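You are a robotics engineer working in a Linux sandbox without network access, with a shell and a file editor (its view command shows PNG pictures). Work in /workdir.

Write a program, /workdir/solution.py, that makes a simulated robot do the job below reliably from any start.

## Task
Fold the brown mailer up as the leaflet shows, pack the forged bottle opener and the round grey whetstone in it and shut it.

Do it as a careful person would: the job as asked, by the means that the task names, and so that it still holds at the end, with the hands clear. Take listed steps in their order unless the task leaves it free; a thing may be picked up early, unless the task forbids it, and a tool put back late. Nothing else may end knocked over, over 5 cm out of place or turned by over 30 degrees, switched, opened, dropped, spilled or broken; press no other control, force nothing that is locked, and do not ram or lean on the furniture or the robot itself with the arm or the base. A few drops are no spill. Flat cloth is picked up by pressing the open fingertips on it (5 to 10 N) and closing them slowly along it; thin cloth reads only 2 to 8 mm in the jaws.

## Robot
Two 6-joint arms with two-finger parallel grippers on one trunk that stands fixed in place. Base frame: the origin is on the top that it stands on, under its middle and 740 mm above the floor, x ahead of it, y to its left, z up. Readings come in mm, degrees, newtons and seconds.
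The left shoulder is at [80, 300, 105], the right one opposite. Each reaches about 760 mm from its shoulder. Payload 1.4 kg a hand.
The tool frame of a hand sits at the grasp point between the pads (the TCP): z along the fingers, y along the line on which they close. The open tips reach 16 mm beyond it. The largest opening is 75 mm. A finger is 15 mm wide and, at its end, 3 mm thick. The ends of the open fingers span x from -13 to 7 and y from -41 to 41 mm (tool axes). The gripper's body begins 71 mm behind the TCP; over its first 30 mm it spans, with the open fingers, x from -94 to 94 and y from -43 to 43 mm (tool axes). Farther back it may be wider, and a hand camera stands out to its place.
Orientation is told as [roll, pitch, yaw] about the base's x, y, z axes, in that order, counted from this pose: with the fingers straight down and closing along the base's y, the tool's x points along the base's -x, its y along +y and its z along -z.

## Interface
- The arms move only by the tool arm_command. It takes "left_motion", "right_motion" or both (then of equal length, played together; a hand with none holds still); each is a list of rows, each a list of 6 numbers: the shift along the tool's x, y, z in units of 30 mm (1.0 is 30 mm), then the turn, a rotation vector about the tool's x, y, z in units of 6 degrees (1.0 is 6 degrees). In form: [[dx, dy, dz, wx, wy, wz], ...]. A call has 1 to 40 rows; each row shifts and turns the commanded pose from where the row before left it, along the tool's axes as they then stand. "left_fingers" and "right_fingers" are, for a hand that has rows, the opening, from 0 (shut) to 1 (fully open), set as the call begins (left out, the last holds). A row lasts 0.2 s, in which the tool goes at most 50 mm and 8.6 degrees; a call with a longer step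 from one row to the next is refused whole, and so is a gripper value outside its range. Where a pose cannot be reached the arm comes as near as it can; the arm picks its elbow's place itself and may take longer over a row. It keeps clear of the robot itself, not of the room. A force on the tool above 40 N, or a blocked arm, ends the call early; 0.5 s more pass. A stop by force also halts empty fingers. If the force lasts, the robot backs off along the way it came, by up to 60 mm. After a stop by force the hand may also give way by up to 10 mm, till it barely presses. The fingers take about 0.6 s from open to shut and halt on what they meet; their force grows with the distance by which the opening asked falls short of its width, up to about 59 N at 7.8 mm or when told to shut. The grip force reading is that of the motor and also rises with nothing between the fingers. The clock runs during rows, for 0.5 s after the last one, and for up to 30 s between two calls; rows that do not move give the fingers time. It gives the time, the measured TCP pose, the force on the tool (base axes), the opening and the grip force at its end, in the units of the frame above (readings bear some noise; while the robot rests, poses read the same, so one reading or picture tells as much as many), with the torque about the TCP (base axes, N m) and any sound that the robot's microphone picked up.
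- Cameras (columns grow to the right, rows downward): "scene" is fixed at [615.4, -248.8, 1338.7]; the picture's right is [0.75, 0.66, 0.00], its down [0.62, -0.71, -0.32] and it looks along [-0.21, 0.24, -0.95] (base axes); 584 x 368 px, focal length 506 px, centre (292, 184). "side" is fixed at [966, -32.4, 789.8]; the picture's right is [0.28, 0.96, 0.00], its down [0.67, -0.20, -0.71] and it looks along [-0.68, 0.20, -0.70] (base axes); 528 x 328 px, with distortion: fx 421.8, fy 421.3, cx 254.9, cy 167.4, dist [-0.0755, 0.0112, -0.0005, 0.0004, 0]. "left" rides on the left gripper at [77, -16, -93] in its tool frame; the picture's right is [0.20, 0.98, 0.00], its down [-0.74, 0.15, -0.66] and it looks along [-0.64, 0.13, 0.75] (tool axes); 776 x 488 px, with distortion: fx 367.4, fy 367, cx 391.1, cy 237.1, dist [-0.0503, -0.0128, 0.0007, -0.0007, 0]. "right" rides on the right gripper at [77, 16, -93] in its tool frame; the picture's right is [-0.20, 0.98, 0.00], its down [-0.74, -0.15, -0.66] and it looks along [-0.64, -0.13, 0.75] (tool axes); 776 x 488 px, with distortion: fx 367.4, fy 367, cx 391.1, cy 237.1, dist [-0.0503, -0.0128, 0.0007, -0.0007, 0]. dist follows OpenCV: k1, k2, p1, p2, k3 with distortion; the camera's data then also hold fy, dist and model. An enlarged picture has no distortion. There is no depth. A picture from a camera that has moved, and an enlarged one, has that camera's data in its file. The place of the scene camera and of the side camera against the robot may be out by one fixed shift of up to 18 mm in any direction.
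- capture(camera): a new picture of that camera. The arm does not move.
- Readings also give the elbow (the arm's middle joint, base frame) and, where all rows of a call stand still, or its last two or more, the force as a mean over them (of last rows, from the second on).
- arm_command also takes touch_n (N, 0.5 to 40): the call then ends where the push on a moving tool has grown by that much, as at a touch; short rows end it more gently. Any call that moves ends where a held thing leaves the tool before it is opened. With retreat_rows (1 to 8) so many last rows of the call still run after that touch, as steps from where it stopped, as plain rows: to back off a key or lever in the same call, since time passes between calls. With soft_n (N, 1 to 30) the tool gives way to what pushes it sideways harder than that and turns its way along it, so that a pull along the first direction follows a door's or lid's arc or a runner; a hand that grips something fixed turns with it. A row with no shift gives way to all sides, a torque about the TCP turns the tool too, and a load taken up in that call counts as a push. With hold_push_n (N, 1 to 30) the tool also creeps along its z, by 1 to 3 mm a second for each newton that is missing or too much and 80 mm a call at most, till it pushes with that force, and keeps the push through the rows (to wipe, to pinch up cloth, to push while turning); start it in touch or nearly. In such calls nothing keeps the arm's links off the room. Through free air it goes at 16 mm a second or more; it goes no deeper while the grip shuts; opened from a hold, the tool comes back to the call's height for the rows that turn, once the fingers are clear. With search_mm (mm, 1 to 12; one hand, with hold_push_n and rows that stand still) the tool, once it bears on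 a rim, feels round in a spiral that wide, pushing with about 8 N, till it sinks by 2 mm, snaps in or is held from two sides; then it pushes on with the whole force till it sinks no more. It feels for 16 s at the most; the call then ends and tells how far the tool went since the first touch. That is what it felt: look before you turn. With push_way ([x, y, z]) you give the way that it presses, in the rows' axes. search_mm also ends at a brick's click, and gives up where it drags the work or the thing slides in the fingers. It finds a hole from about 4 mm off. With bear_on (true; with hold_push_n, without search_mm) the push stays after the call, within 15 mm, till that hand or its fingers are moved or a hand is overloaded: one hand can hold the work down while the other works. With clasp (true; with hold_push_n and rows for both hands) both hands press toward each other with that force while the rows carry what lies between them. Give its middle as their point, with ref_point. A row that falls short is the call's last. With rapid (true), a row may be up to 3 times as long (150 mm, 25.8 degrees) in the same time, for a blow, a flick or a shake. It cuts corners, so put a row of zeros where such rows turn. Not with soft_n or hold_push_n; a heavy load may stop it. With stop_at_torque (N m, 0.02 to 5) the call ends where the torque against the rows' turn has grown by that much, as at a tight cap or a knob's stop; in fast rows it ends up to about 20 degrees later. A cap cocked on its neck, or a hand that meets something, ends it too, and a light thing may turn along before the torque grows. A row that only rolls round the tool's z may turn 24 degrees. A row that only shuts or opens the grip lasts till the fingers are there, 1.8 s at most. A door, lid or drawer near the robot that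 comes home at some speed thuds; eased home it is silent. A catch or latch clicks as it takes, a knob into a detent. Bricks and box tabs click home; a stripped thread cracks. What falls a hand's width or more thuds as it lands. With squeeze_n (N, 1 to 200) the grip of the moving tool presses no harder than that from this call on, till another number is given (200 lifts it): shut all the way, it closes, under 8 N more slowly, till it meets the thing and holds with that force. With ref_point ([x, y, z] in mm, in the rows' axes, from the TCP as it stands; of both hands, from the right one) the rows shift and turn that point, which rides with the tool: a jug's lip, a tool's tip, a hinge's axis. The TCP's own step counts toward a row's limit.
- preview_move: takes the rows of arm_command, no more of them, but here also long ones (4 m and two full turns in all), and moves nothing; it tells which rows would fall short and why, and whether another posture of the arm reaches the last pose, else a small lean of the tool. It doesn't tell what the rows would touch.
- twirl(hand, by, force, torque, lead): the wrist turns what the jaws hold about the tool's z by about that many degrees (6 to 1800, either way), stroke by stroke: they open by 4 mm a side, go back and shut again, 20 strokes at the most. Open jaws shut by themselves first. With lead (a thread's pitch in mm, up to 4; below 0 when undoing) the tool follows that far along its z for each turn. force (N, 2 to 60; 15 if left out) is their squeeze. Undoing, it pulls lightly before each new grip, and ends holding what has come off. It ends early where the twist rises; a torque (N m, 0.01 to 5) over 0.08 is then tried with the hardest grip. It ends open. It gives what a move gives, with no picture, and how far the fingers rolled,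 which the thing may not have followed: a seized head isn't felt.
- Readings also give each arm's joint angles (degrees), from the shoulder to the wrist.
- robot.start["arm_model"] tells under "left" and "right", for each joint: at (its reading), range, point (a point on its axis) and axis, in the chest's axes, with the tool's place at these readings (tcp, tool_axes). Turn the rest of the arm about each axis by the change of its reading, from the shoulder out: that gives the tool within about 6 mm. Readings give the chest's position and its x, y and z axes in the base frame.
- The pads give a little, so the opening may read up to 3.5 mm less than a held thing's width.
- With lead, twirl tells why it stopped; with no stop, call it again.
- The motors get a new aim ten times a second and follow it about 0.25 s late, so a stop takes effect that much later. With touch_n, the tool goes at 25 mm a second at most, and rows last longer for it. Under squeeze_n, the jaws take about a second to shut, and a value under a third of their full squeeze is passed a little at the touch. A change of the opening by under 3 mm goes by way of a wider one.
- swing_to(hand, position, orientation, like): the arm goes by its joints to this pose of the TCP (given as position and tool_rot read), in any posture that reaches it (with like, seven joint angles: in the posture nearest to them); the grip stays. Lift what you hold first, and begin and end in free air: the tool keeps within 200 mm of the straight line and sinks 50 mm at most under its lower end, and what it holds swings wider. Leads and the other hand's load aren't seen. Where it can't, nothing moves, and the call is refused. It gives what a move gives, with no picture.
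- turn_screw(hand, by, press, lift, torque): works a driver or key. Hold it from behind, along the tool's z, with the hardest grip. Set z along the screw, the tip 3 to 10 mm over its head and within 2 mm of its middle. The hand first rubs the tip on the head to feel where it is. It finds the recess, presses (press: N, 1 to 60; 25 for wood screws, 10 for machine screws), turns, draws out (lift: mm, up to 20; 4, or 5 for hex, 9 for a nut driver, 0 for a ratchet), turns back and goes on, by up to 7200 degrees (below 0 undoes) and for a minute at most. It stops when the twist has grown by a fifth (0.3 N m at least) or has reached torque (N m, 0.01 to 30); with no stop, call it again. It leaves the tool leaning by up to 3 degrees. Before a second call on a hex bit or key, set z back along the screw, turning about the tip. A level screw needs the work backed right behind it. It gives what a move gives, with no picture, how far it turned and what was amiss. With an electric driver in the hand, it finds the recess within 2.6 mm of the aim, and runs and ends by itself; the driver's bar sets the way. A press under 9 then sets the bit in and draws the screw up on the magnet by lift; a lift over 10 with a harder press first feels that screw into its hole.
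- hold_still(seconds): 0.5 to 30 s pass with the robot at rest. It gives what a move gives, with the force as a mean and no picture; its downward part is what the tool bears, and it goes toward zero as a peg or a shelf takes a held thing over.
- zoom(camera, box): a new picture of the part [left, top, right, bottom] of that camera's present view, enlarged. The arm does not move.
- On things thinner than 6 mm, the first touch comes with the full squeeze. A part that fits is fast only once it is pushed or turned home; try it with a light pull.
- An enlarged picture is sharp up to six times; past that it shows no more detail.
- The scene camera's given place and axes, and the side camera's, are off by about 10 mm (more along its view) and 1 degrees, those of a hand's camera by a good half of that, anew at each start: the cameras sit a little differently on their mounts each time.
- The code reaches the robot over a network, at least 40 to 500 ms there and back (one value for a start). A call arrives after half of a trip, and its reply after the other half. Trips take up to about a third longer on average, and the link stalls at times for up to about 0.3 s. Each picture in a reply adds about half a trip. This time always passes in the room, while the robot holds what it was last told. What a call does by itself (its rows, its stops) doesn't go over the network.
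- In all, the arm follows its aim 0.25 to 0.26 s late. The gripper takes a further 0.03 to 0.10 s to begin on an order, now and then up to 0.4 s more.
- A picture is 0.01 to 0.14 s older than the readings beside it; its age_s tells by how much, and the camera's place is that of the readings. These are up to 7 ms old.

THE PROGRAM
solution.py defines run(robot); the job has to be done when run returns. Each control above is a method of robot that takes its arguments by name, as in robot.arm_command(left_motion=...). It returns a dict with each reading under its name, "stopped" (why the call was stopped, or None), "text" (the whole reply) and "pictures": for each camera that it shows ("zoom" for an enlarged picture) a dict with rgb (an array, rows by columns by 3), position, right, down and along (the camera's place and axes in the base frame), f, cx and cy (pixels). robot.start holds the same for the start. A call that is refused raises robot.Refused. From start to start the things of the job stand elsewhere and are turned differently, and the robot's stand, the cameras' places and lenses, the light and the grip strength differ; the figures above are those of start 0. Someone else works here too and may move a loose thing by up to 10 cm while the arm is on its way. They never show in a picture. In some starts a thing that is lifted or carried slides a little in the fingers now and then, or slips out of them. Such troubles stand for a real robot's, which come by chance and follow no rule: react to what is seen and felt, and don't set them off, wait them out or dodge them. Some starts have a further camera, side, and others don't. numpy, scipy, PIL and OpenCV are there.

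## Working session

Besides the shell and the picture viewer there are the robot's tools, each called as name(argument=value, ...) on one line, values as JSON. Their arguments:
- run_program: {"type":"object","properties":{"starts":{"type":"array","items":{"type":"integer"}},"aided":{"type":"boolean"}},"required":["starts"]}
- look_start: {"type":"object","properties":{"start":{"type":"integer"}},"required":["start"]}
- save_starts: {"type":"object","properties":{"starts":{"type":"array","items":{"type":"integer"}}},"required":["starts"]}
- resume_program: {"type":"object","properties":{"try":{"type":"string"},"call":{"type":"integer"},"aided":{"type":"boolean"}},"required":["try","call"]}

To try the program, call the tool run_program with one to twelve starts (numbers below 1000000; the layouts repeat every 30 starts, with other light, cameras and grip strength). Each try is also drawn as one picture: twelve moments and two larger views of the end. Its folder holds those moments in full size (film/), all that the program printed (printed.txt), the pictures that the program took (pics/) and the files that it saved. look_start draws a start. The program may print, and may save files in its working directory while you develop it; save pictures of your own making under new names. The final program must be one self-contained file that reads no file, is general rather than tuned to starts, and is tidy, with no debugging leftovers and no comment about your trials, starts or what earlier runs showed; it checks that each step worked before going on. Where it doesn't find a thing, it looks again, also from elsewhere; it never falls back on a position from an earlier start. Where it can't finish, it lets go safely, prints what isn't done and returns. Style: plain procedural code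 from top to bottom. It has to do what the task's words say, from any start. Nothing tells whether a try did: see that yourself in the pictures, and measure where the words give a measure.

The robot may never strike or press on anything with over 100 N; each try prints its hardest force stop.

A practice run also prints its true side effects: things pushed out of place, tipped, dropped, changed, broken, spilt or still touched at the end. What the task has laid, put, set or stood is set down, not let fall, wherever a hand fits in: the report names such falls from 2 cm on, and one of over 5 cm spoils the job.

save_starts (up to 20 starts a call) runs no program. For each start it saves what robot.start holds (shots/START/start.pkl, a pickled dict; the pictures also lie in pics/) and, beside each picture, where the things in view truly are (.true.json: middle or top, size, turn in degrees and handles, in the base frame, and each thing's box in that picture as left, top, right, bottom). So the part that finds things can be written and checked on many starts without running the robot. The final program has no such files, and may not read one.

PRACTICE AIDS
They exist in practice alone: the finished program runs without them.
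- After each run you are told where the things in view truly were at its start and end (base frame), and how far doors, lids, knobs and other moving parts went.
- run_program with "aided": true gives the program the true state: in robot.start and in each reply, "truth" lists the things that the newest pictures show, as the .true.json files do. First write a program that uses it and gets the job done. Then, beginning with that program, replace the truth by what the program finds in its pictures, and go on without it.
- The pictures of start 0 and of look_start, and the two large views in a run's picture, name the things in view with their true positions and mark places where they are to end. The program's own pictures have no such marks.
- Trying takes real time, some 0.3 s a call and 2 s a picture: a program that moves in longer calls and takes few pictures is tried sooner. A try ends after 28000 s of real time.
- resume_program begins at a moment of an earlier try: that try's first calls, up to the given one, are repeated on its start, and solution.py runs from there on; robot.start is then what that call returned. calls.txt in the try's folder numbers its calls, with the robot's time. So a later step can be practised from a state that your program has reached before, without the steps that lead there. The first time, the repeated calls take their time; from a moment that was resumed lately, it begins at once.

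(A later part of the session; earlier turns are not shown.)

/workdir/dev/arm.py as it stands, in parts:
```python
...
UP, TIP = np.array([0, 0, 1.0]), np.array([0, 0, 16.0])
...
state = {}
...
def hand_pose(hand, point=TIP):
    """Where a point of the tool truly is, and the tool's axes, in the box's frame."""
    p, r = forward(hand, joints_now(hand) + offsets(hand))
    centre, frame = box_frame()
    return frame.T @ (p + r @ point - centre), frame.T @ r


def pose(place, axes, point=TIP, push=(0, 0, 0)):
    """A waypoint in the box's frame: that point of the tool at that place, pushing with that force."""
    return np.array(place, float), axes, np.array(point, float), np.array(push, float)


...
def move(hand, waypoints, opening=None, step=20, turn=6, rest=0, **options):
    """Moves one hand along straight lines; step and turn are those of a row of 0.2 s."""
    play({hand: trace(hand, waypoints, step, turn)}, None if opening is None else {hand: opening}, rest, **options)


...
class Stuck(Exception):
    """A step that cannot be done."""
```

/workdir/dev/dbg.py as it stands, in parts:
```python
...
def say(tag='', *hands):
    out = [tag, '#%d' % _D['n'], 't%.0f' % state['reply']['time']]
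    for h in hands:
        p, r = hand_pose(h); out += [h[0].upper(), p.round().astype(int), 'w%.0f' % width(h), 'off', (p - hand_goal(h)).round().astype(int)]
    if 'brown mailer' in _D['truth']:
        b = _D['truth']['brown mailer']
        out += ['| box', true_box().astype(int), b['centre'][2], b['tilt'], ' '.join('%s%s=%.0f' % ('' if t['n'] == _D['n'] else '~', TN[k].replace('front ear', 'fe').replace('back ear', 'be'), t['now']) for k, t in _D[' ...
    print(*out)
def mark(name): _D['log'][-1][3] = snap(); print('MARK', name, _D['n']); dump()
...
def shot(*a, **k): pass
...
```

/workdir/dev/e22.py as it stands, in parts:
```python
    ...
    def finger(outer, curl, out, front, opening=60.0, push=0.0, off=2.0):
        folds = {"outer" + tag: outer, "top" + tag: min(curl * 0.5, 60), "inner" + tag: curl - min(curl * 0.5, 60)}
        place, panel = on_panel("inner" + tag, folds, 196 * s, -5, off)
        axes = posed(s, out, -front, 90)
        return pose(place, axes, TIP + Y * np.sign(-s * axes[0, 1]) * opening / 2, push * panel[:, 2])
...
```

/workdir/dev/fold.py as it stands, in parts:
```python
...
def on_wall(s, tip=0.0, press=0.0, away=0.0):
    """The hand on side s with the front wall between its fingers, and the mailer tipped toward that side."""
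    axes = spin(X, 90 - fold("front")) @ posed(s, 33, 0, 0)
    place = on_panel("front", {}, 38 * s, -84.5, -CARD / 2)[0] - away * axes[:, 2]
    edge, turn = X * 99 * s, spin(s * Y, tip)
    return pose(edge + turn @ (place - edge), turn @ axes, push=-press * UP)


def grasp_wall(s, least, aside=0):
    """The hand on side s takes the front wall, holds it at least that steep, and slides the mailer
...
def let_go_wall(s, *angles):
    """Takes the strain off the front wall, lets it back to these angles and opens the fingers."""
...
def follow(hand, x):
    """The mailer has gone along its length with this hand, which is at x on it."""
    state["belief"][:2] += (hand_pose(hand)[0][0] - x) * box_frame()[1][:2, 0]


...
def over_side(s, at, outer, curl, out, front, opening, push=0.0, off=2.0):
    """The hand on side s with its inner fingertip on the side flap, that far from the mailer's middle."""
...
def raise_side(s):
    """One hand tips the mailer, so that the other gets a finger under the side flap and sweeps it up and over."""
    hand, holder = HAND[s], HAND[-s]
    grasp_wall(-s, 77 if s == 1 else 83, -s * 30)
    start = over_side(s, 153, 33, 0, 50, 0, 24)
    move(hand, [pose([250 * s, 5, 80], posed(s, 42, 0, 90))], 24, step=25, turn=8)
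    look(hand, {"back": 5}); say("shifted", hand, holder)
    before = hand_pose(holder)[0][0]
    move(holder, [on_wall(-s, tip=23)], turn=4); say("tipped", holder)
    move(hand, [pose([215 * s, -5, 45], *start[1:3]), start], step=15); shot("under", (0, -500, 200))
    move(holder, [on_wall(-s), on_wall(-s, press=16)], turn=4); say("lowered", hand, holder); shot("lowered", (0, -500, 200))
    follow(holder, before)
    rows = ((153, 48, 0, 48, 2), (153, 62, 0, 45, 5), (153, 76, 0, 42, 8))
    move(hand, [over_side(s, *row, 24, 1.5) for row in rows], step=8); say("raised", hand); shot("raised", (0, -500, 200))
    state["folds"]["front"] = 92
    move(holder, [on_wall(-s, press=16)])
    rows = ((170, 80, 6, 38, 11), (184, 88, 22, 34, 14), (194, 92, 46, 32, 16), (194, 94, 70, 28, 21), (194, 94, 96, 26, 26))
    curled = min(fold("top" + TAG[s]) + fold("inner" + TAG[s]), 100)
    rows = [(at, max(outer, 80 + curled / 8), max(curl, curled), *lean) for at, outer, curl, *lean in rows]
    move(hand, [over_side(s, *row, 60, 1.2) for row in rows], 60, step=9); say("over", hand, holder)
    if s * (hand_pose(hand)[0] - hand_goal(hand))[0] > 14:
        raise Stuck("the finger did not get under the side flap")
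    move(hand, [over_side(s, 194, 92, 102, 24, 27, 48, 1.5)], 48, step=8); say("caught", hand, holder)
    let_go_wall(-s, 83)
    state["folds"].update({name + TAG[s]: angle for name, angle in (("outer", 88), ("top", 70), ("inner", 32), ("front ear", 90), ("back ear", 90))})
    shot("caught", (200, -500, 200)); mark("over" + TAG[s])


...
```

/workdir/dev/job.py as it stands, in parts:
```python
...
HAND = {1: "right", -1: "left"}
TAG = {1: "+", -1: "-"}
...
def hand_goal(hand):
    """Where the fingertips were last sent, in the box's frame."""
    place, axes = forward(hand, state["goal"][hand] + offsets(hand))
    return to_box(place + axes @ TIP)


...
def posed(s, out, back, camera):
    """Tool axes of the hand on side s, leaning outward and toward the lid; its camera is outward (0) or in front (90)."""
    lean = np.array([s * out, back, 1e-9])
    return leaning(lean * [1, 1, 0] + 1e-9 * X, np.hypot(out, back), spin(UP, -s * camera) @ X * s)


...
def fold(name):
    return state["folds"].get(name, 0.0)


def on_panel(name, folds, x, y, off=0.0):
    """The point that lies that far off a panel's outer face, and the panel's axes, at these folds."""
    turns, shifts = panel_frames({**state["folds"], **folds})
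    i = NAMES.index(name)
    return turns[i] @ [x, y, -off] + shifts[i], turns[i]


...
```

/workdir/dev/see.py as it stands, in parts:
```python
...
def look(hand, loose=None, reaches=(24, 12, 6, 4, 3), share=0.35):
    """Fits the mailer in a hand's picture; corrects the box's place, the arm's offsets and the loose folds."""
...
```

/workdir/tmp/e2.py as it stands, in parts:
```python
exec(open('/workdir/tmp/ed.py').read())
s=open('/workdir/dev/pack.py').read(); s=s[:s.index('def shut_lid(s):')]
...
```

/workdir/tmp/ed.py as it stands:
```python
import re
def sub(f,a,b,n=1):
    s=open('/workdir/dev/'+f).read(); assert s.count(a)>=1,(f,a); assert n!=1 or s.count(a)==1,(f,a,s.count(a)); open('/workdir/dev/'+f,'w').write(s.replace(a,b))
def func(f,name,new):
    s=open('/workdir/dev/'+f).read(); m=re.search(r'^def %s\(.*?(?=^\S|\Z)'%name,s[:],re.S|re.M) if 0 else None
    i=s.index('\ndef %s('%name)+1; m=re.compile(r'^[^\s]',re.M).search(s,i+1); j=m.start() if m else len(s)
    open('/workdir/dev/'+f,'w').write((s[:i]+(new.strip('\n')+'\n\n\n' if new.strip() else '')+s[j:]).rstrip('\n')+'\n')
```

```bash
cd /workdir; cat > dev/side.sh <<'E'
#!/bin/bash
cd /workdir; python3 dev/build.py e33; S=${S:-8} MU=${MU:-0.55} MT=.27 python3 dev/sim.py 250 4 -90 "$@" | grep -vE "^ +outer=|SIM click|MARK" | sed -E 's/ ~?(outer|top|inner|fe|be)-=[-0-9]+//g; s/ t[0-9]+ / /; s/ +/ /g; s/\[ /[/g; s/\| box//; s/~//g' | cut -c1-150
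E
chmod +x dev/side.sh; dev/side.sh front=78 back=65 front_ear=80 back_ear=80 outer+=51 top+=36 inner+=65 | head -12; ls tmp/*.png dev/s.png s.png tmp/sim/s.png 2>/dev/null | head; grep -n chdir dev/sim.py
```

```text
holding #5 L [-38 -61 32] w3 off [0 0 0]  [250 3 -89] 2 0 front=75 back=54 lid=-1 outer+=47 top+=31 inner+=61 fe+=78 be+=78
shifted #8 R [250 8 80] w24 off [0 0 0] L [-38 -60 33] w3 off [0 0 0]  [251 33 -90] 2 0 front=77 back=51 lid=-1 outer+=46 top+=30 inner+=61 fe+=77 be+
tipped #9 L [-57 -59 53] w3 off [-1 0 -1]  [252 44 -90] 37 21 front=77 back=51 lid=-1 outer+=45 top+=30 inner+=60 fe+=77 be+=77
lowered #11 R [154 -5 19] w24 off [0 0 -1] L [-35 -61 32] w3 off [3 -1 0]  [250 30 -90] 2 0 front=77 back=51 lid=-1 outer+=45 top+=30 inner+=60 fe+=76
raised #12 R [124 -6 45] w24 off [0 -2 -1]  [250 31 -90] 2 0 front=77 back=51 lid=-1 outer+=74 top+=30 inner+=60 fe+=85 be+=79
over #14 R [104 5 55] w60 off [18 7 7] L [-57 -50 30] w3 off [-19 1 -3]  [255 50 -87] 2 0 front=92 back=52 lid=-1 outer+=91 top+=52 inner+=51 fe+=90 b
Traceback (most recent call last):
 File "solution", line 2147, in run
 File "solution", line 2136, in trial
 File "solution", line 1365, in close_side
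 File "solution", line 1303, in raise_side
Stuck: the finger did not get under the side flap
tmp/a.png
tmp/b.png
tmp/blank_raw.png
tmp/lay.png
tmp/m0.png
tmp/m1.png
tmp/m2.png
tmp/m3.png
tmp/s.png
tmp/sc0.png
5:os.chdir('/workdir/tmp'); G={}
```

```bash
cd /workdir; python3 - <<'E'
exec(open('/workdir/tmp/ed.py').read())
sub('fold.py','''    rows = [(at, max(outer, 80 + curled / 8), max(curl, curled), *lean) for at, outer, curl, *lean in rows]
    move(hand, [over_side(s, *row, 60, 1.2) for row in rows], 60, step=9); say("over", hand, holder)
''','''    way = [over_side(s, *row, 60, 1.2) for row in rows]
    if curled > 40:
        way = [over_side(s, at, outer, curled, out, front, 60, push, off) for at, outer, out, front, push, off in
               ((165, 80, 40, 10, 0, 9), (178, 86, 38, 14, 0, 11), (190, 90, 34, 20, 0, 8), (194, 94, 26, 26, 1.2, 2))]
    move(hand, way, 60, step=9); say("over", hand, holder)
''')
E
for f in "back=80 top+=42 inner+=72" "back=88 top+=64 inner+=44" "back=88 top+=50 inner+=15"; do echo "== $f"; dev/side.sh front=80 front_ear=83 back_ear=83 outer+=56 $f | grep -E "^(over|caught|pinch|shut|side|Stuck|deeper)" | cut -c1-20,40-150 | sed -E 's/ L \[[^]]*\] w[0-9]+ off \[[^]]*\]//'; done
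```

```text
== back=80 top+=42 inner+=72
over #14 R [89 -5 45  [250 31 -90] 2 0 front=92 back=68 outer+=63 top+=40 inner+=74 fe+=89 be+=87
caught #15 R [87 -5 7]  [249 31 -91] 2 0 front=92 back=68 outer+=68 inner+=114 fe+=89 be+=88
Stuck: the fingers s
== back=88 top+=64 inner+=44
over #14 R [84 -5 50  [250 31 -90] 2 0 front=92 back=80 outer+=71 top+=67 inner+=45 fe+=89 be+=108
caught #15 R [86 -4 2]  [250 31 -90] 2 0 front=92 back=83 outer+=77 top+=63 inner+=52 fe+=89 be+=9
pinch #27 R [87 -4 4 [250 31 -90] 2 0 front=86 back=92 outer+=79 top+=70 inner+=51 fe+=88 be+=90
pinch #28 R [86 -3 4  [250 31 -90] 2 0 front=85 back=92 outer+=83 top+=74 inner+=55 fe+=89 be+=90
pinch #29 R [89 -4 4  [250 31 -91] 2 0 front=83 back=91 outer+=87 top+=84 inner+=56 fe+=89 be+=90
pinch #30 R [92 -6 4 [249 31 -91] 2 0 front=82 back=91 lid=1 outer+=90 top+=91 inner+=60 fe+=90 be+=90
shut #31 R [97 -8 47 [251 31 -93] 2 0 front=82 back=91 lid=2 outer+=90 top+=90 inner+=91 fe+=90 be+=90
side #45  [252 31 -9k=90 outer+=90 top+=90 inner+=90 fe+=90 be+=90
== back=88 top+=50 inner+=15
over #14 R [92 -5 65  [250 31 -90] 2 0 front=92 back=79 outer+=87 top+=61 inner+=14 fe+=90 be+=89
caught #15 R [84 -5 ]  [250 31 -90] 2 0 front=92 back=79 outer+=85 top+=80 inner+=23 fe+=90 be+=89
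pinch #27 R [83 -2 5  [251 31 -90] 2 0 front=82 back=92 outer+=84 top+=86 inner+=24 fe+=89 be+=90
pinch #28 R [85 -2 4  [252 32 -90] 2 0 front=82 back=91 outer+=88 top+=90 inner+=27 fe+=89 be+=90
pinch #29 R [89 -2 4  [252 32 -91] 2 0 front=83 back=91 outer+=90 top+=96 inner+=34 fe+=90 be+=90
pinch #30 R [94 -4 4 [251 32 -91] 2 0 front=84 back=91 lid=1 outer+=90 top+=99 inner+=44 fe+=90 be+=90
shut #31 R [97 -7 49 [252 33 -93] 2 0 front=84 back=91 lid=1 outer+=90 top+=90 inner+=91 fe+=90 be+=90
side #45  [253 32 -9k=90 outer+=90 top+=90 inner+=90 fe+=90 be+=90
```

```bash
cd /workdir; python3 - <<'E'
exec(open('/workdir/tmp/ed.py').read())
func('fold.py','over_side','''
def over_side(s, at, outer, curl, out, front, opening, push=0.0, off=2.0):
    """The hand on side s with its inner fingertip on the side flap, that far from the mailer's middle;
    with an opening below zero it is the outer fingertip."""
    tag, top = TAG[s], min(curl * 0.5, 60)
    folds = {"outer" + tag: outer, "top" + tag: top, "inner" + tag: curl - top}
    place, panel = on_panel(("outer" if at < 160 else "inner") + tag, folds, at * s, -5, off)
    axes = posed(s, out, -front, 90)
    return pose(place, axes, TIP + Y * np.sign(-s * axes[0, 1]) * opening / 2, push * panel[:, 2])


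def lift_flat_side(s):
    """One hand tips the mailer, so that the other gets a finger under the side flap and raises it. Gives the way over the top."""
    hand, holder = HAND[s], HAND[-s]
    start, before = over_side(s, 153, 33, 0, 50, 0, 24), hand_pose(holder)[0][0]
    move(holder, [on_wall(-s, tip=23)], turn=4); say("tipped", holder)
    move(hand, [pose([215 * s, -5, 45], *start[1:3]), start], step=15); shot("under", (0, -500, 200))
    move(holder, [on_wall(-s), on_wall(-s, press=16)], turn=4); say("lowered", hand, holder); shot("lowered", (0, -500, 200))
    follow(holder, before)
    rows = ((153, 48, 0, 48, 2), (153, 62, 0, 45, 5), (153, 76, 0, 42, 8))
    move(hand, [over_side(s, *row, 24, 1.5) for row in rows], step=8); say("raised", hand); shot("raised", (0, -500, 200))
    rows = ((170, 80, 6, 38, 11), (184, 88, 22, 34, 14), (194, 92, 46, 32, 16), (194, 94, 70, 28, 21), (194, 94, 96, 26, 26))
    return [over_side(s, *row, 60, 1.2) for row in rows]


def lift_creased_side(s):
    """Raises a side flap that is curled already, with the outer finger. Gives the way over the top."""
    move(HAND[-s], [on_wall(-s, press=16)])
    way = [over_side(s, 138, 50, 0, 50, 4, -72, off=14)] + [over_side(s, 138, outer, 0, 48, 8, -72, 1) for outer in (52, 64, 76)]
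    move(HAND[s], [pose([200 * s, -5, 45], *way[0][1:3]), *way], 72, step=9); say("raised", HAND[s]); shot("raised", (0, -500, 200))
    return [over_side(s, 138, outer, 0, out, front, -60, 1.5) for outer, out, front in ((90, 48, 10), (91, 38, 18), (91, 28, 25))]
''')
func('fold.py','raise_side','''
def raise_side(s):
    """One hand holds the front wall, while the other sweeps the side flap up and over the ears and keeps it there."""
    hand, holder = HAND[s], HAND[-s]
    grasp_wall(-s, 77 if s == 1 else 83, -s * 30)
    move(hand, [pose([250 * s, 5, 80], posed(s, 42, 0, 90))], 24, step=25, turn=8)
    look(hand, {"back": 5}); say("shifted", hand, holder)
    way = lift_creased_side(s) if fold("top" + TAG[s]) + fold("inner" + TAG[s]) > 50 else lift_flat_side(s)
    state["folds"]["front"] = 92
    move(holder, [on_wall(-s, press=16)])
    move(hand, way, 60, step=9); say("over", hand, holder); shot("over", (0, -500, 200))
    if s * (hand_pose(hand)[0] - hand_goal(hand))[0] > 14:
        raise Stuck("the finger did not get under the side flap")
    move(hand, [over_side(s, 194, 92, 102, 24, 27, 48, 1.5)], 48, step=8); say("caught", hand, holder)
    let_go_wall(-s, 83)
    state["folds"].update({name + TAG[s]: angle for name, angle in (("outer", 88), ("top", 70), ("inner", 32), ("front ear", 90), ("back ear", 90))})
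    shot("caught", (200, -500, 200)); mark("over" + TAG[s])
''')
E
sed -i 's/| cut -c1-150/| sed -E "s, L \\[[^]]*\\] w[0-9]+ off \\[[^]]*\\],,; s, \\[[0-9]{3} [^]]*\\] [0-9]+ [0-9]+,," | cut -c1-150/' dev/side.sh
for f in "back=80 top+=42 inner+=72" "back=88 top+=64 inner+=44" "back=88 top+=50 inner+=15"; do echo "== $f"; dev/side.sh front=80 front_ear=83 back_ear=83 outer+=56 $f | grep -E "^(raised|over|caught|pressed|shut|side|Stuck|deeper)"; done
```

```text
== back=80 top+=42 inner+=72
raised #10 R [89 -8 63] w72 off [1 -1 -2]  front=77 back=70 outer+=69 top+=37 inner+=67 fe+=83 be+=81
over #12 R [73 -9 57] w60 off [-2 -1 2]  front=92 back=70 outer+=89 top+=36 inner+=67 fe+=90 be+=89
caught #13 R [84 -7 49] w48 off [1 -4 -3]  front=92 back=69 outer+=78 top+=42 inner+=74 fe+=89 be+=85
pressed #23  front=79 back=70 outer+=77 top+=41 inner+=76 fe+=87 be+=85
pressed #24  front=77 back=71 outer+=78 top+=40 inner+=76 fe+=86 be+=85
pressed #31  front=80 back=75 outer+=78 top+=41 inner+=76 fe+=87 be+=86
pressed #32  front=89 back=77 outer+=77 top+=42 inner+=76 fe+=89 be+=86
shut #37 R [84 -8 50] w10 off [-10 -2 5]  front=79 back=76 outer+=90 top+=57 inner+=123 fe+=90 be+=90
deeper #44 R [86 -5 46] w28 off [3 -2 5]  front=78 back=78 outer+=88 top+=54 inner+=97 fe+=89 be+=89
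shut #45 R [90 -5 46] w12 off [7 -2 5]  front=78 back=78 outer+=90 top+=58 inner+=122 fe+=90 be+=90
deeper #52 R [81 -5 43] w28 off [3 -2 2]  front=77 back=77 outer+=88 top+=53 inner+=101 fe+=89 be+=89
shut #53 R [83 -4 43] w13 off [5 -1 2]  front=77 back=77 outer+=90 top+=57 inner+=123 fe+=90 be+=90
Stuck: the side wall's tabs did not click
== back=88 top+=64 inner+=44
raised #10 R [89 -8 63] w72 off [1 -1 -2]  front=77 back=80 outer+=69 top+=61 inner+=39 fe+=83 be+=85
over #12 R [73 -9 57] w60 off [-2 -1 2]  front=92 back=80 outer+=89 top+=60 inner+=39 fe+=90 be+=90
caught #13 R [84 -7 48] w48 off [1 -4 -3]  front=92 back=80 outer+=79 top+=69 inner+=45 fe+=89 be+=87
pressed #23  front=86 back=83 outer+=77 top+=69 inner+=47 fe+=88 be+=87
pressed #24  front=89 back=86 outer+=75 top+=71 inner+=47 fe+=89 be+=88
shut #29 R [97 -8 47] w12 off [2 -2 2]  front=82 back=91 lid=2 outer+=90 top+=90 inner+=91 fe+=90 be+=90
side #43  front=82 back=90 outer+=90 top+=90 inner+=90 fe+=90 be+=90
== back=88 top+=50 inner+=15
raised #10 R [85 -7 68] w72 off [-2 0 2]  front=77 back=80 outer+=76 top+=58 inner+=13 fe+=86 be+=87
over #12 R [72 -8 59] w60 off [-2 1 4]  front=92 back=80 outer+=90 top+=66 inner+=16 fe+=90 be+=90
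caught #13 R [80 -6 53] w48 off [-3 -4 2]  front=92 back=80 outer+=88 top+=77 inner+=21 fe+=90 be+=89
pressed #23  front=84 back=82 outer+=83 top+=82 inner+=22 fe+=89 be+=88
pressed #24  front=89 back=85 outer+=83 top+=82 inner+=22 fe+=89 be+=89
shut #29 R [97 -7 49] w11 off [3 -4 1]  front=84 back=91 lid=2 outer+=90 top+=90 inner+=91 fe+=90 be+=90
side #43  front=82 back=90 outer+=90 top+=90 inner+=90 fe+=90 be+=90
```

```bash
cd /workdir; python3 - <<'E'
exec(open('/workdir/tmp/ed.py').read())
sub('fold.py','''    return [over_side(s, *row, 60, 1.2) for row in rows]
''','''    return [over_side(s, *row, 60, 1.2) for row in rows] + [over_side(s, 194, 92, 102, 24, 27, 48, 1.5)]
''')
sub('fold.py','''    return [over_side(s, 138, outer, 0, out, front, -60, 1.5) for outer, out, front in ((90, 48, 10), (91, 38, 18), (91, 28, 25))]
''','''    return [over_side(s, 138, 91, 0, *row, 1.5) for row in ((48, 10, -60), (38, 18, -60), (30, 25, -60), (28, 27, -48))]
''')
sub('fold.py','''    way = lift_creased_side(s) if''','''    *way, last = lift_creased_side(s) if''')
sub('fold.py','''    move(hand, [over_side(s, 194, 92, 102, 24, 27, 48, 1.5)], 48, step=8); say("caught", hand, holder)''','''    move(hand, [last], 48, step=8); say("caught", hand, holder)''')
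E
for f in "back=80 top+=42 inner+=72" "back=88 top+=64 inner+=44" "back=88 top+=50 inner+=15"; do echo "== $f"; dev/side.sh front=80 front_ear=83 back_ear=83 outer+=56 $f | grep -E "^(caught|pressed|shut|side|Stuck|deeper)"; done; echo; S=9 dev/side.sh front=88 back=90 front_ear=88 back_ear=88 outer+=90 top+=90 inner+=90 outer-=56 top-=64 inner-=35 | grep -E "^(caught|pressed|shut|side|Stuck|deeper)"; S=8,9 dev/side.sh front=80 back=88 front_ear=85 back_ear=85 | grep -E "^(caught|pressed|shut|side|Stuck|deeper)"
```

```text
== back=80 top+=42 inner+=72
caught #13 R [80 -8 53] w48 off [0 -1 1]  front=92 back=70 outer+=86 top+=36 inner+=67 fe+=90 be+=88
pressed #23  front=80 back=76 outer+=66 top+=40 inner+=73 fe+=84 be+=82
pressed #24  front=82 back=81 outer+=66 top+=40 inner+=73 fe+=85 be+=84
shut #29 R [87 -4 52] w10 off [-7 0 5]  front=80 back=81 outer+=90 top+=56 inner+=124 fe+=90 be+=90
deeper #36 R [86 -2 46] w28 off [2 1 5]  front=79 back=79 outer+=88 top+=54 inner+=95 fe+=89 be+=89
shut #37 R [87 -3 46] w12 off [3 0 5]  front=79 back=78 outer+=90 top+=57 inner+=123 fe+=90 be+=90
deeper #44 R [78 -2 45] w28 off [3 1 4]  front=78 back=78 outer+=88 top+=53 inner+=98 fe+=89 be+=89
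shut #45 R [80 -3 45] w12 off [5 0 4]  front=78 back=78 outer+=90 top+=57 inner+=122 fe+=90 be+=90
Stuck: the side wall's tabs did not click
== back=88 top+=64 inner+=44
caught #13 R [79 -8 54] w48 off [-1 -1 1]  front=92 back=80 outer+=87 top+=60 inner+=39 fe+=90 be+=89
pressed #23  front=83 back=81 outer+=68 top+=67 inner+=43 fe+=86 be+=85
pressed #24  front=88 back=85 outer+=68 top+=67 inner+=43 fe+=88 be+=86
shut #29 R [95 -8 48] w12 off [1 -4 1]  front=83 back=88 lid=1 outer+=90 top+=90 inner+=91 fe+=90 be+=90
side #43  front=82 back=88 outer+=90 top+=90 inner+=90 fe+=90 be+=90
== back=88 top+=50 inner+=15
caught #13 R [77 -7 57] w48 off [-3 0 5]  front=92 back=80 outer+=90 top+=70 inner+=18 fe+=90 be+=90
pressed #23  front=84 back=82 outer+=88 top+=69 inner+=17 fe+=90 be+=89
pressed #24  front=89 back=85 outer+=88 top+=68 inner+=17 fe+=90 be+=90
shut #29 R [97 -7 50] w11 off [3 -4 1]  front=83 back=91 lid=2 outer+=90 top+=90 inner+=91 fe+=90 be+=90
side #43  front=82 back=90 outer+=90 top+=90 inner+=90 fe+=90 be+=90

caught #13 R [40 -52 31] w3 off [2 0 -2]  front=92 back=83 outer+=90 top+=90 inner+=90 fe+=90 be+=90
shut #25  front=90 back=90 outer+=90 top+=90 inner+=90 fe+=90 be+=90
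side #38  front=90 back=90 outer+=90 top+=90 inner+=90 fe+=90 be+=90
caught #15 R [82 -3 54] w48 off [-1 0 2]  front=92 back=80 outer+=89 top+=77 inner+=19 fe+=90 be+=90
pressed #25  front=84 back=82 outer+=87 top+=80 inner+=17 fe+=89 be+=89
pressed #26  front=89 back=85 outer+=87 top+=80 inner+=17 fe+=90 be+=89
shut #31 R [98 -6 50] w11 off [3 -3 1]  front=84 back=91 lid=1 outer+=90 top+=90 inner+=91 fe+=90 be+=90
side #45  front=82 back=90 outer+=90 top+=90 inner+=90 fe+=90 be+=90
caught #59 R [42 -52 31] w3 off [4 0 -2]  front=92 back=82 outer+=90 top+=90 inner+=90 fe+=90 be+=90
shut #71  front=90 back=90 lid=1 outer+=90 top+=90 inner+=90 fe+=90 be+=90
side #84  front=90 back=90 outer+=90 top+=90 inner+=90 fe+=90 be+=90
```

```bash
cd /workdir && ls dev tmp bak && wc -l dev/*.py && cat dev/build.py && cat dev/e30.py && cat dev/dbg.py
```

```text
bak:
061
063
065

dev:
an.py
arm.py
build.py
carry.py
clear.py
dbg.py
dry.py
e1.py
e10.py
e11.py
e12.py
e13.py
e14.py
e15.py
e16.py
e17.py
e18.py
e19.py
e2.py
e20.py
e21.py
e22.py
e23.py
e24.py
e25.py
e26.py
e27.py
e28.py
e29.py
e3.py
e30.py
e31.py
e32.py
e33.py
e34.py
e35.py
e36.py
e4.py
e5.py
e6.py
e7.py
e8.py
e9.py
find.py
fit.py
fit_old.py
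fold.py
ft.py
job.py
kin.py
last.sh
lib0.py
lid.sh
ll.sh
logs.sh
lp.sh
main.py
model.py
model_old.py
opt.py
ov.sh
pack.py
rep.py
rl.py
rng.sh
see.py
selfc.py
selffit.py
sheet.py
side.sh
sides.sh
sim.py
util.py
vt.py
where.py

tmp:
a.png
a.py
a.txt
a1.py
b.png
b.py
blank_raw.png
c.py
c1.py
caps.pkl
e1.py
e2.py
ed.py
f1.py
f2.py
f3.py
g.py
g1.py
h1.py
k.py
lay.pkl
lay.png
lay.py
log.pkl
log.txt
m0.png
m1.png
m2.png
m3.png
mark_hover.pkl
mark_rolled.pkl
mont.py
new.txt
o.py
o1.py
o2.py
o3.py
o4.py
o5.py
o6.py
old.txt
op.py
pack_old.py
piv.py
q.py
q2.py
q3.py
q4.py
q5.py
q6.py
s.png
sc0.png
sc1.png
sol_resume.py
t0.png
t1.png
things.py
top.py
tr.py
v1.py
v2.py
v3.py
v4.py
v5.py
v6.py
z.png
    12 dev/an.py
   253 dev/arm.py
    28 dev/build.py
   420 dev/carry.py
    34 dev/clear.py
    56 dev/dbg.py
    29 dev/dry.py
    22 dev/e1.py
    16 dev/e10.py
     4 dev/e11.py
     7 dev/e12.py
    15 dev/e13.py
    45 dev/e14.py
    26 dev/e15.py
     6 dev/e16.py
     5 dev/e17.py
    20 dev/e18.py
    11 dev/e19.py
    17 dev/e2.py
     6 dev/e20.py
    22 dev/e21.py
    22 dev/e22.py
    11 dev/e23.py
     4 dev/e24.py
    10 dev/e25.py
    17 dev/e26.py
    15 dev/e27.py
     6 dev/e28.py
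    32 dev/e29.py
    17 dev/e3.py
     6 dev/e30.py
     5 dev/e31.py
     2 dev/e32.py
     8 dev/e33.py
     6 dev/e34.py
     6 dev/e35.py
    14 dev/e36.py
    30 dev/e4.py
    15 dev/e5.py
    13 dev/e6.py
    16 dev/e7.py
    21 dev/e8.py
    17 dev/e9.py
   133 dev/find.py
   137 dev/fit.py
   100 dev/fit_old.py
   342 dev/fold.py
    43 dev/ft.py
   248 dev/job.py
    24 dev/kin.py
    98 dev/lib0.py
   104 dev/main.py
   135 dev/model.py
   133 dev/model_old.py
    37 dev/opt.py
   171 dev/pack.py
    12 dev/rep.py
    12 dev/rl.py
   143 dev/see.py
    20 dev/selfc.py
    48 dev/selffit.py
     9 dev/sheet.py
   160 dev/sim.py
    27 dev/util.py
    24 dev/vt.py
     8 dev/where.py
  3515 total
"""build.py EXPERIMENT [RUN:CALL|RUN:MARK ...]: assembles a development solution.py"""
import sys,base64,zlib,os,pickle,glob,re
parts=['model','fit','arm','see']+[p for p in('find','job','fold','carry','pack','main') if os.path.exists(f'/workdir/dev/{p}.py')]+['dbg',sys.argv[1]]
s=''.join(open(f'/workdir/dev/{p}.py').read() for p in parts); B=[]
for a in sys.argv[2:]:
    r,c=a.split(':')
    for d in sorted(glob.glob(f'/workdir/runs/{int(r):03d}_*' if r.isdigit() else '/workdir/runs/'+r)):
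        m=[c] if c.isdigit() else re.findall(r'MARK %s (\d+)'%c,open(d+'/log.txt').read())
        if not m: continue
        L=[l for l in pickle.load(open(d+'/log.pkl','rb')) if l[0]<=int(m[-1])]; T={}
        for l in L:
            for t in l[2].get('truth') or []: T[t['name'].replace('brown mailer ','')]=dict(t,n=l[0])
        R=L[-1][3]['reply']; print(os.path.basename(d),'call',L[-1][0],L[-1][1])
        B.append((list(map(float,[*R['left_elbow'],*R['right_elbow'],*R['left_position'],*R['right_position']])),base64.b64encode(zlib.compress(pickle.dumps((L[-1][0],L[-1][3],T)))).decode()))
s+='\nBLOB=%r\n'%B
s+='''
def run(robot):
    try:
        if BLOB:
            R=robot.start; k=np.r_[R['left_elbow'],R['right_elbow'],R['left_position'],R['right_position']] if 'left_elbow' in R else 0
            restore(robot,min(BLOB,key=lambda b:np.abs(np.array(b[0])-k).sum())[1])
        else: begin(robot); _note(robot.start)
        trial()
    except Exception:
        import traceback; print(traceback.format_exc()[-700:])
    dump()
'''
open('/workdir/solution.py','w').write(s)
FROM,TO=None,99
def trial():
    for i in range(state.get('step',0) if FROM is None else FROM,min(TO,len(STEPS))):
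        ok=attempt(*STEPS[i][1:])
        if not ok: print('Not done:',STEPS[i][0]); return
        state['step']=i+1; say('DONE '+STEPS[i][0]); print('    ',things_true(),state['things']); mark('s%d'%(i+1))


# ---- development only ----
import os, builtins, pickle, copy, base64, zlib, time as _time
np.set_printoptions(precision=1, suppress=True, linewidth=220)
_LOG = open('log.txt', 'w'); _D = {'n': 0, 'log': [], 'truth': {}, 'looks': 0}
def print(*a): builtins.print(*a, file=_LOG, flush=True)
def _note(r):
    for t in r.get('truth') or []: _D['truth'][t['name'].replace('brown mailer ', '')] = dict(t, n=_D['n'])
_call = call
def call(name, **a):
    r = _call(name, **a); _D['n'] += 1; _note(r)
    rem = [l for l in r['text'].split('\n') if l and not l.startswith(('stops so far', 'time', 'left_', 'right_', 'chest', 'left joints', 'right joints'))] if name == 'arm_command' else []
    if rem: print('   REMARK', _D['n'], rem)
    _D['log'].append([_D['n'], name, {k: v for k, v in r.items() if k != 'pictures'}, snap()])
    if len(_D['log']) % 10 == 0: dump()
    return r
def snap(): return copy.deepcopy({k: v for k, v in state.items() if k != 'robot'} | {'reply': {k: v for k, v in state['reply'].items() if k not in ('pictures', 'truth', 'arm_model')}})
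def dump(): pickle.dump(_D['log'], open('log.pkl', 'wb'))
TN = {'front wall': 'front', 'back wall': 'back', 'lid': 'lid', 'tuck flap': 'tuck'}
for _s, _t in (('right', '+'), ('left', '-')):
    for _a, _b in (('outer wall', 'outer'), ('wall top', 'top'), ('inner wall', 'inner'), ('front ear', 'front ear'), ('back ear', 'back ear'), ('lid wing', 'wing')):
        TN[_s + ' ' + _a] = _b + _t
def true_folds(): return {TN[k]: t['now'] for k, t in _D['truth'].items() if k in TN}
def true_box(): b = _D['truth']['brown mailer']; return np.array([*b['centre'][:2], b['yaw']])
def say(tag='', *hands):
    out = [tag, '#%d' % _D['n'], 't%.0f' % state['reply']['time']]
    for h in hands:
        p, r = hand_pose(h); out += [h[0].upper(), p.round().astype(int), 'w%.0f' % width(h), 'off', (p - hand_goal(h)).round().astype(int)]
    if 'brown mailer' in _D['truth']:
        b = _D['truth']['brown mailer']
        out += ['| box', true_box().astype(int), b['centre'][2], b['tilt'], ' '.join('%s%s=%.0f' % ('' if t['n'] == _D['n'] else '~', TN[k].replace('front ear', 'fe').replace('back ear', 'be'), t['now']) for k, t in _D['truth'].items() if k in TN and abs(t['now']) > 0.9)]
    print(*out)
def mark(name): _D['log'][-1][3] = snap(); print('MARK', name, _D['n']); dump()
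def restore(robot, blob):
    _D['n'], s, _D['truth'] = pickle.loads(zlib.decompress(base64.b64decode(blob))); state.update({'clicks': 0, 'locked': set(), 'misses': dict.fromkeys(SIDE, 0), **s}); state['robot'] = robot
_look = look
def look(hand, *a, **k):
    fit = _look(hand, *a, **k)
    _D['log'][-1][3] = snap()
    if fit is None: print('   look', hand, _D['n'], 'FAILED'); return None
    im = fit['camera']['rgb'][:, :, ::-1].copy()
    for u, g in zip(*fit['marks']): cv2.circle(im, (int(round(u[0] * 16)), int(round(u[1] * 16))), 18, (0, 255, 0) if g else (0, 0, 255), -1, cv2.LINE_AA, 4)
    cv2.putText(im, '%d %s' % (_D['n'], hand), (5, 24), 0, 0.8, (0, 255, 255), 2); cv2.imwrite('fit_%03d.jpg' % _D['n'], im)
    loose = (a[0] if a else k.get('loose')) or {}
    print('   look', hand, _D['n'], 'good', fit['good'], '%.2f' % fit['share'], 'chg', fit['change'][:6], 'box', state['belief'][:3], 'dq', offsets(hand), ' '.join('%s=%.0f(%.0f)' % (n, fit['folds'][n], s) for n, s in zip(loose, fit['sd'][6:])))
    return fit
def shot(*a, **k): pass
def force(h):
    q = joints_now(h); dq = state['goal'][h] + state['extra'][h] - q
    return box_frame()[1].T @ np.linalg.lstsq(np.degrees(jacobian(h, q, TIP)[:3]).T[:5] / STIFFNESS[:5, None], np.radians(dq)[:5], rcond=None)[0]
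def fine(t):
    F = true_folds()
    if 'top' + t in F: print('       ', ' '.join('%s=%.1f' % (k, F[k + t]) for k in ('outer', 'top', 'inner')), 'grip', state['reply'][HAND[1 if t == '+' else -1] + '_grip_force'], state['reply'][HAND[1 if t == '+' else -1] + '_width'])
def things_true():
    return ' '.join('%s %s z%d t%d'%(k[-6:],np.r_[t['centre'][:2],t['yaw']].astype(int),t['centre'][2],t.get('tilt',0)) for k,t in _D['truth'].items() if k[-6:] in('opener','tstone'))
```

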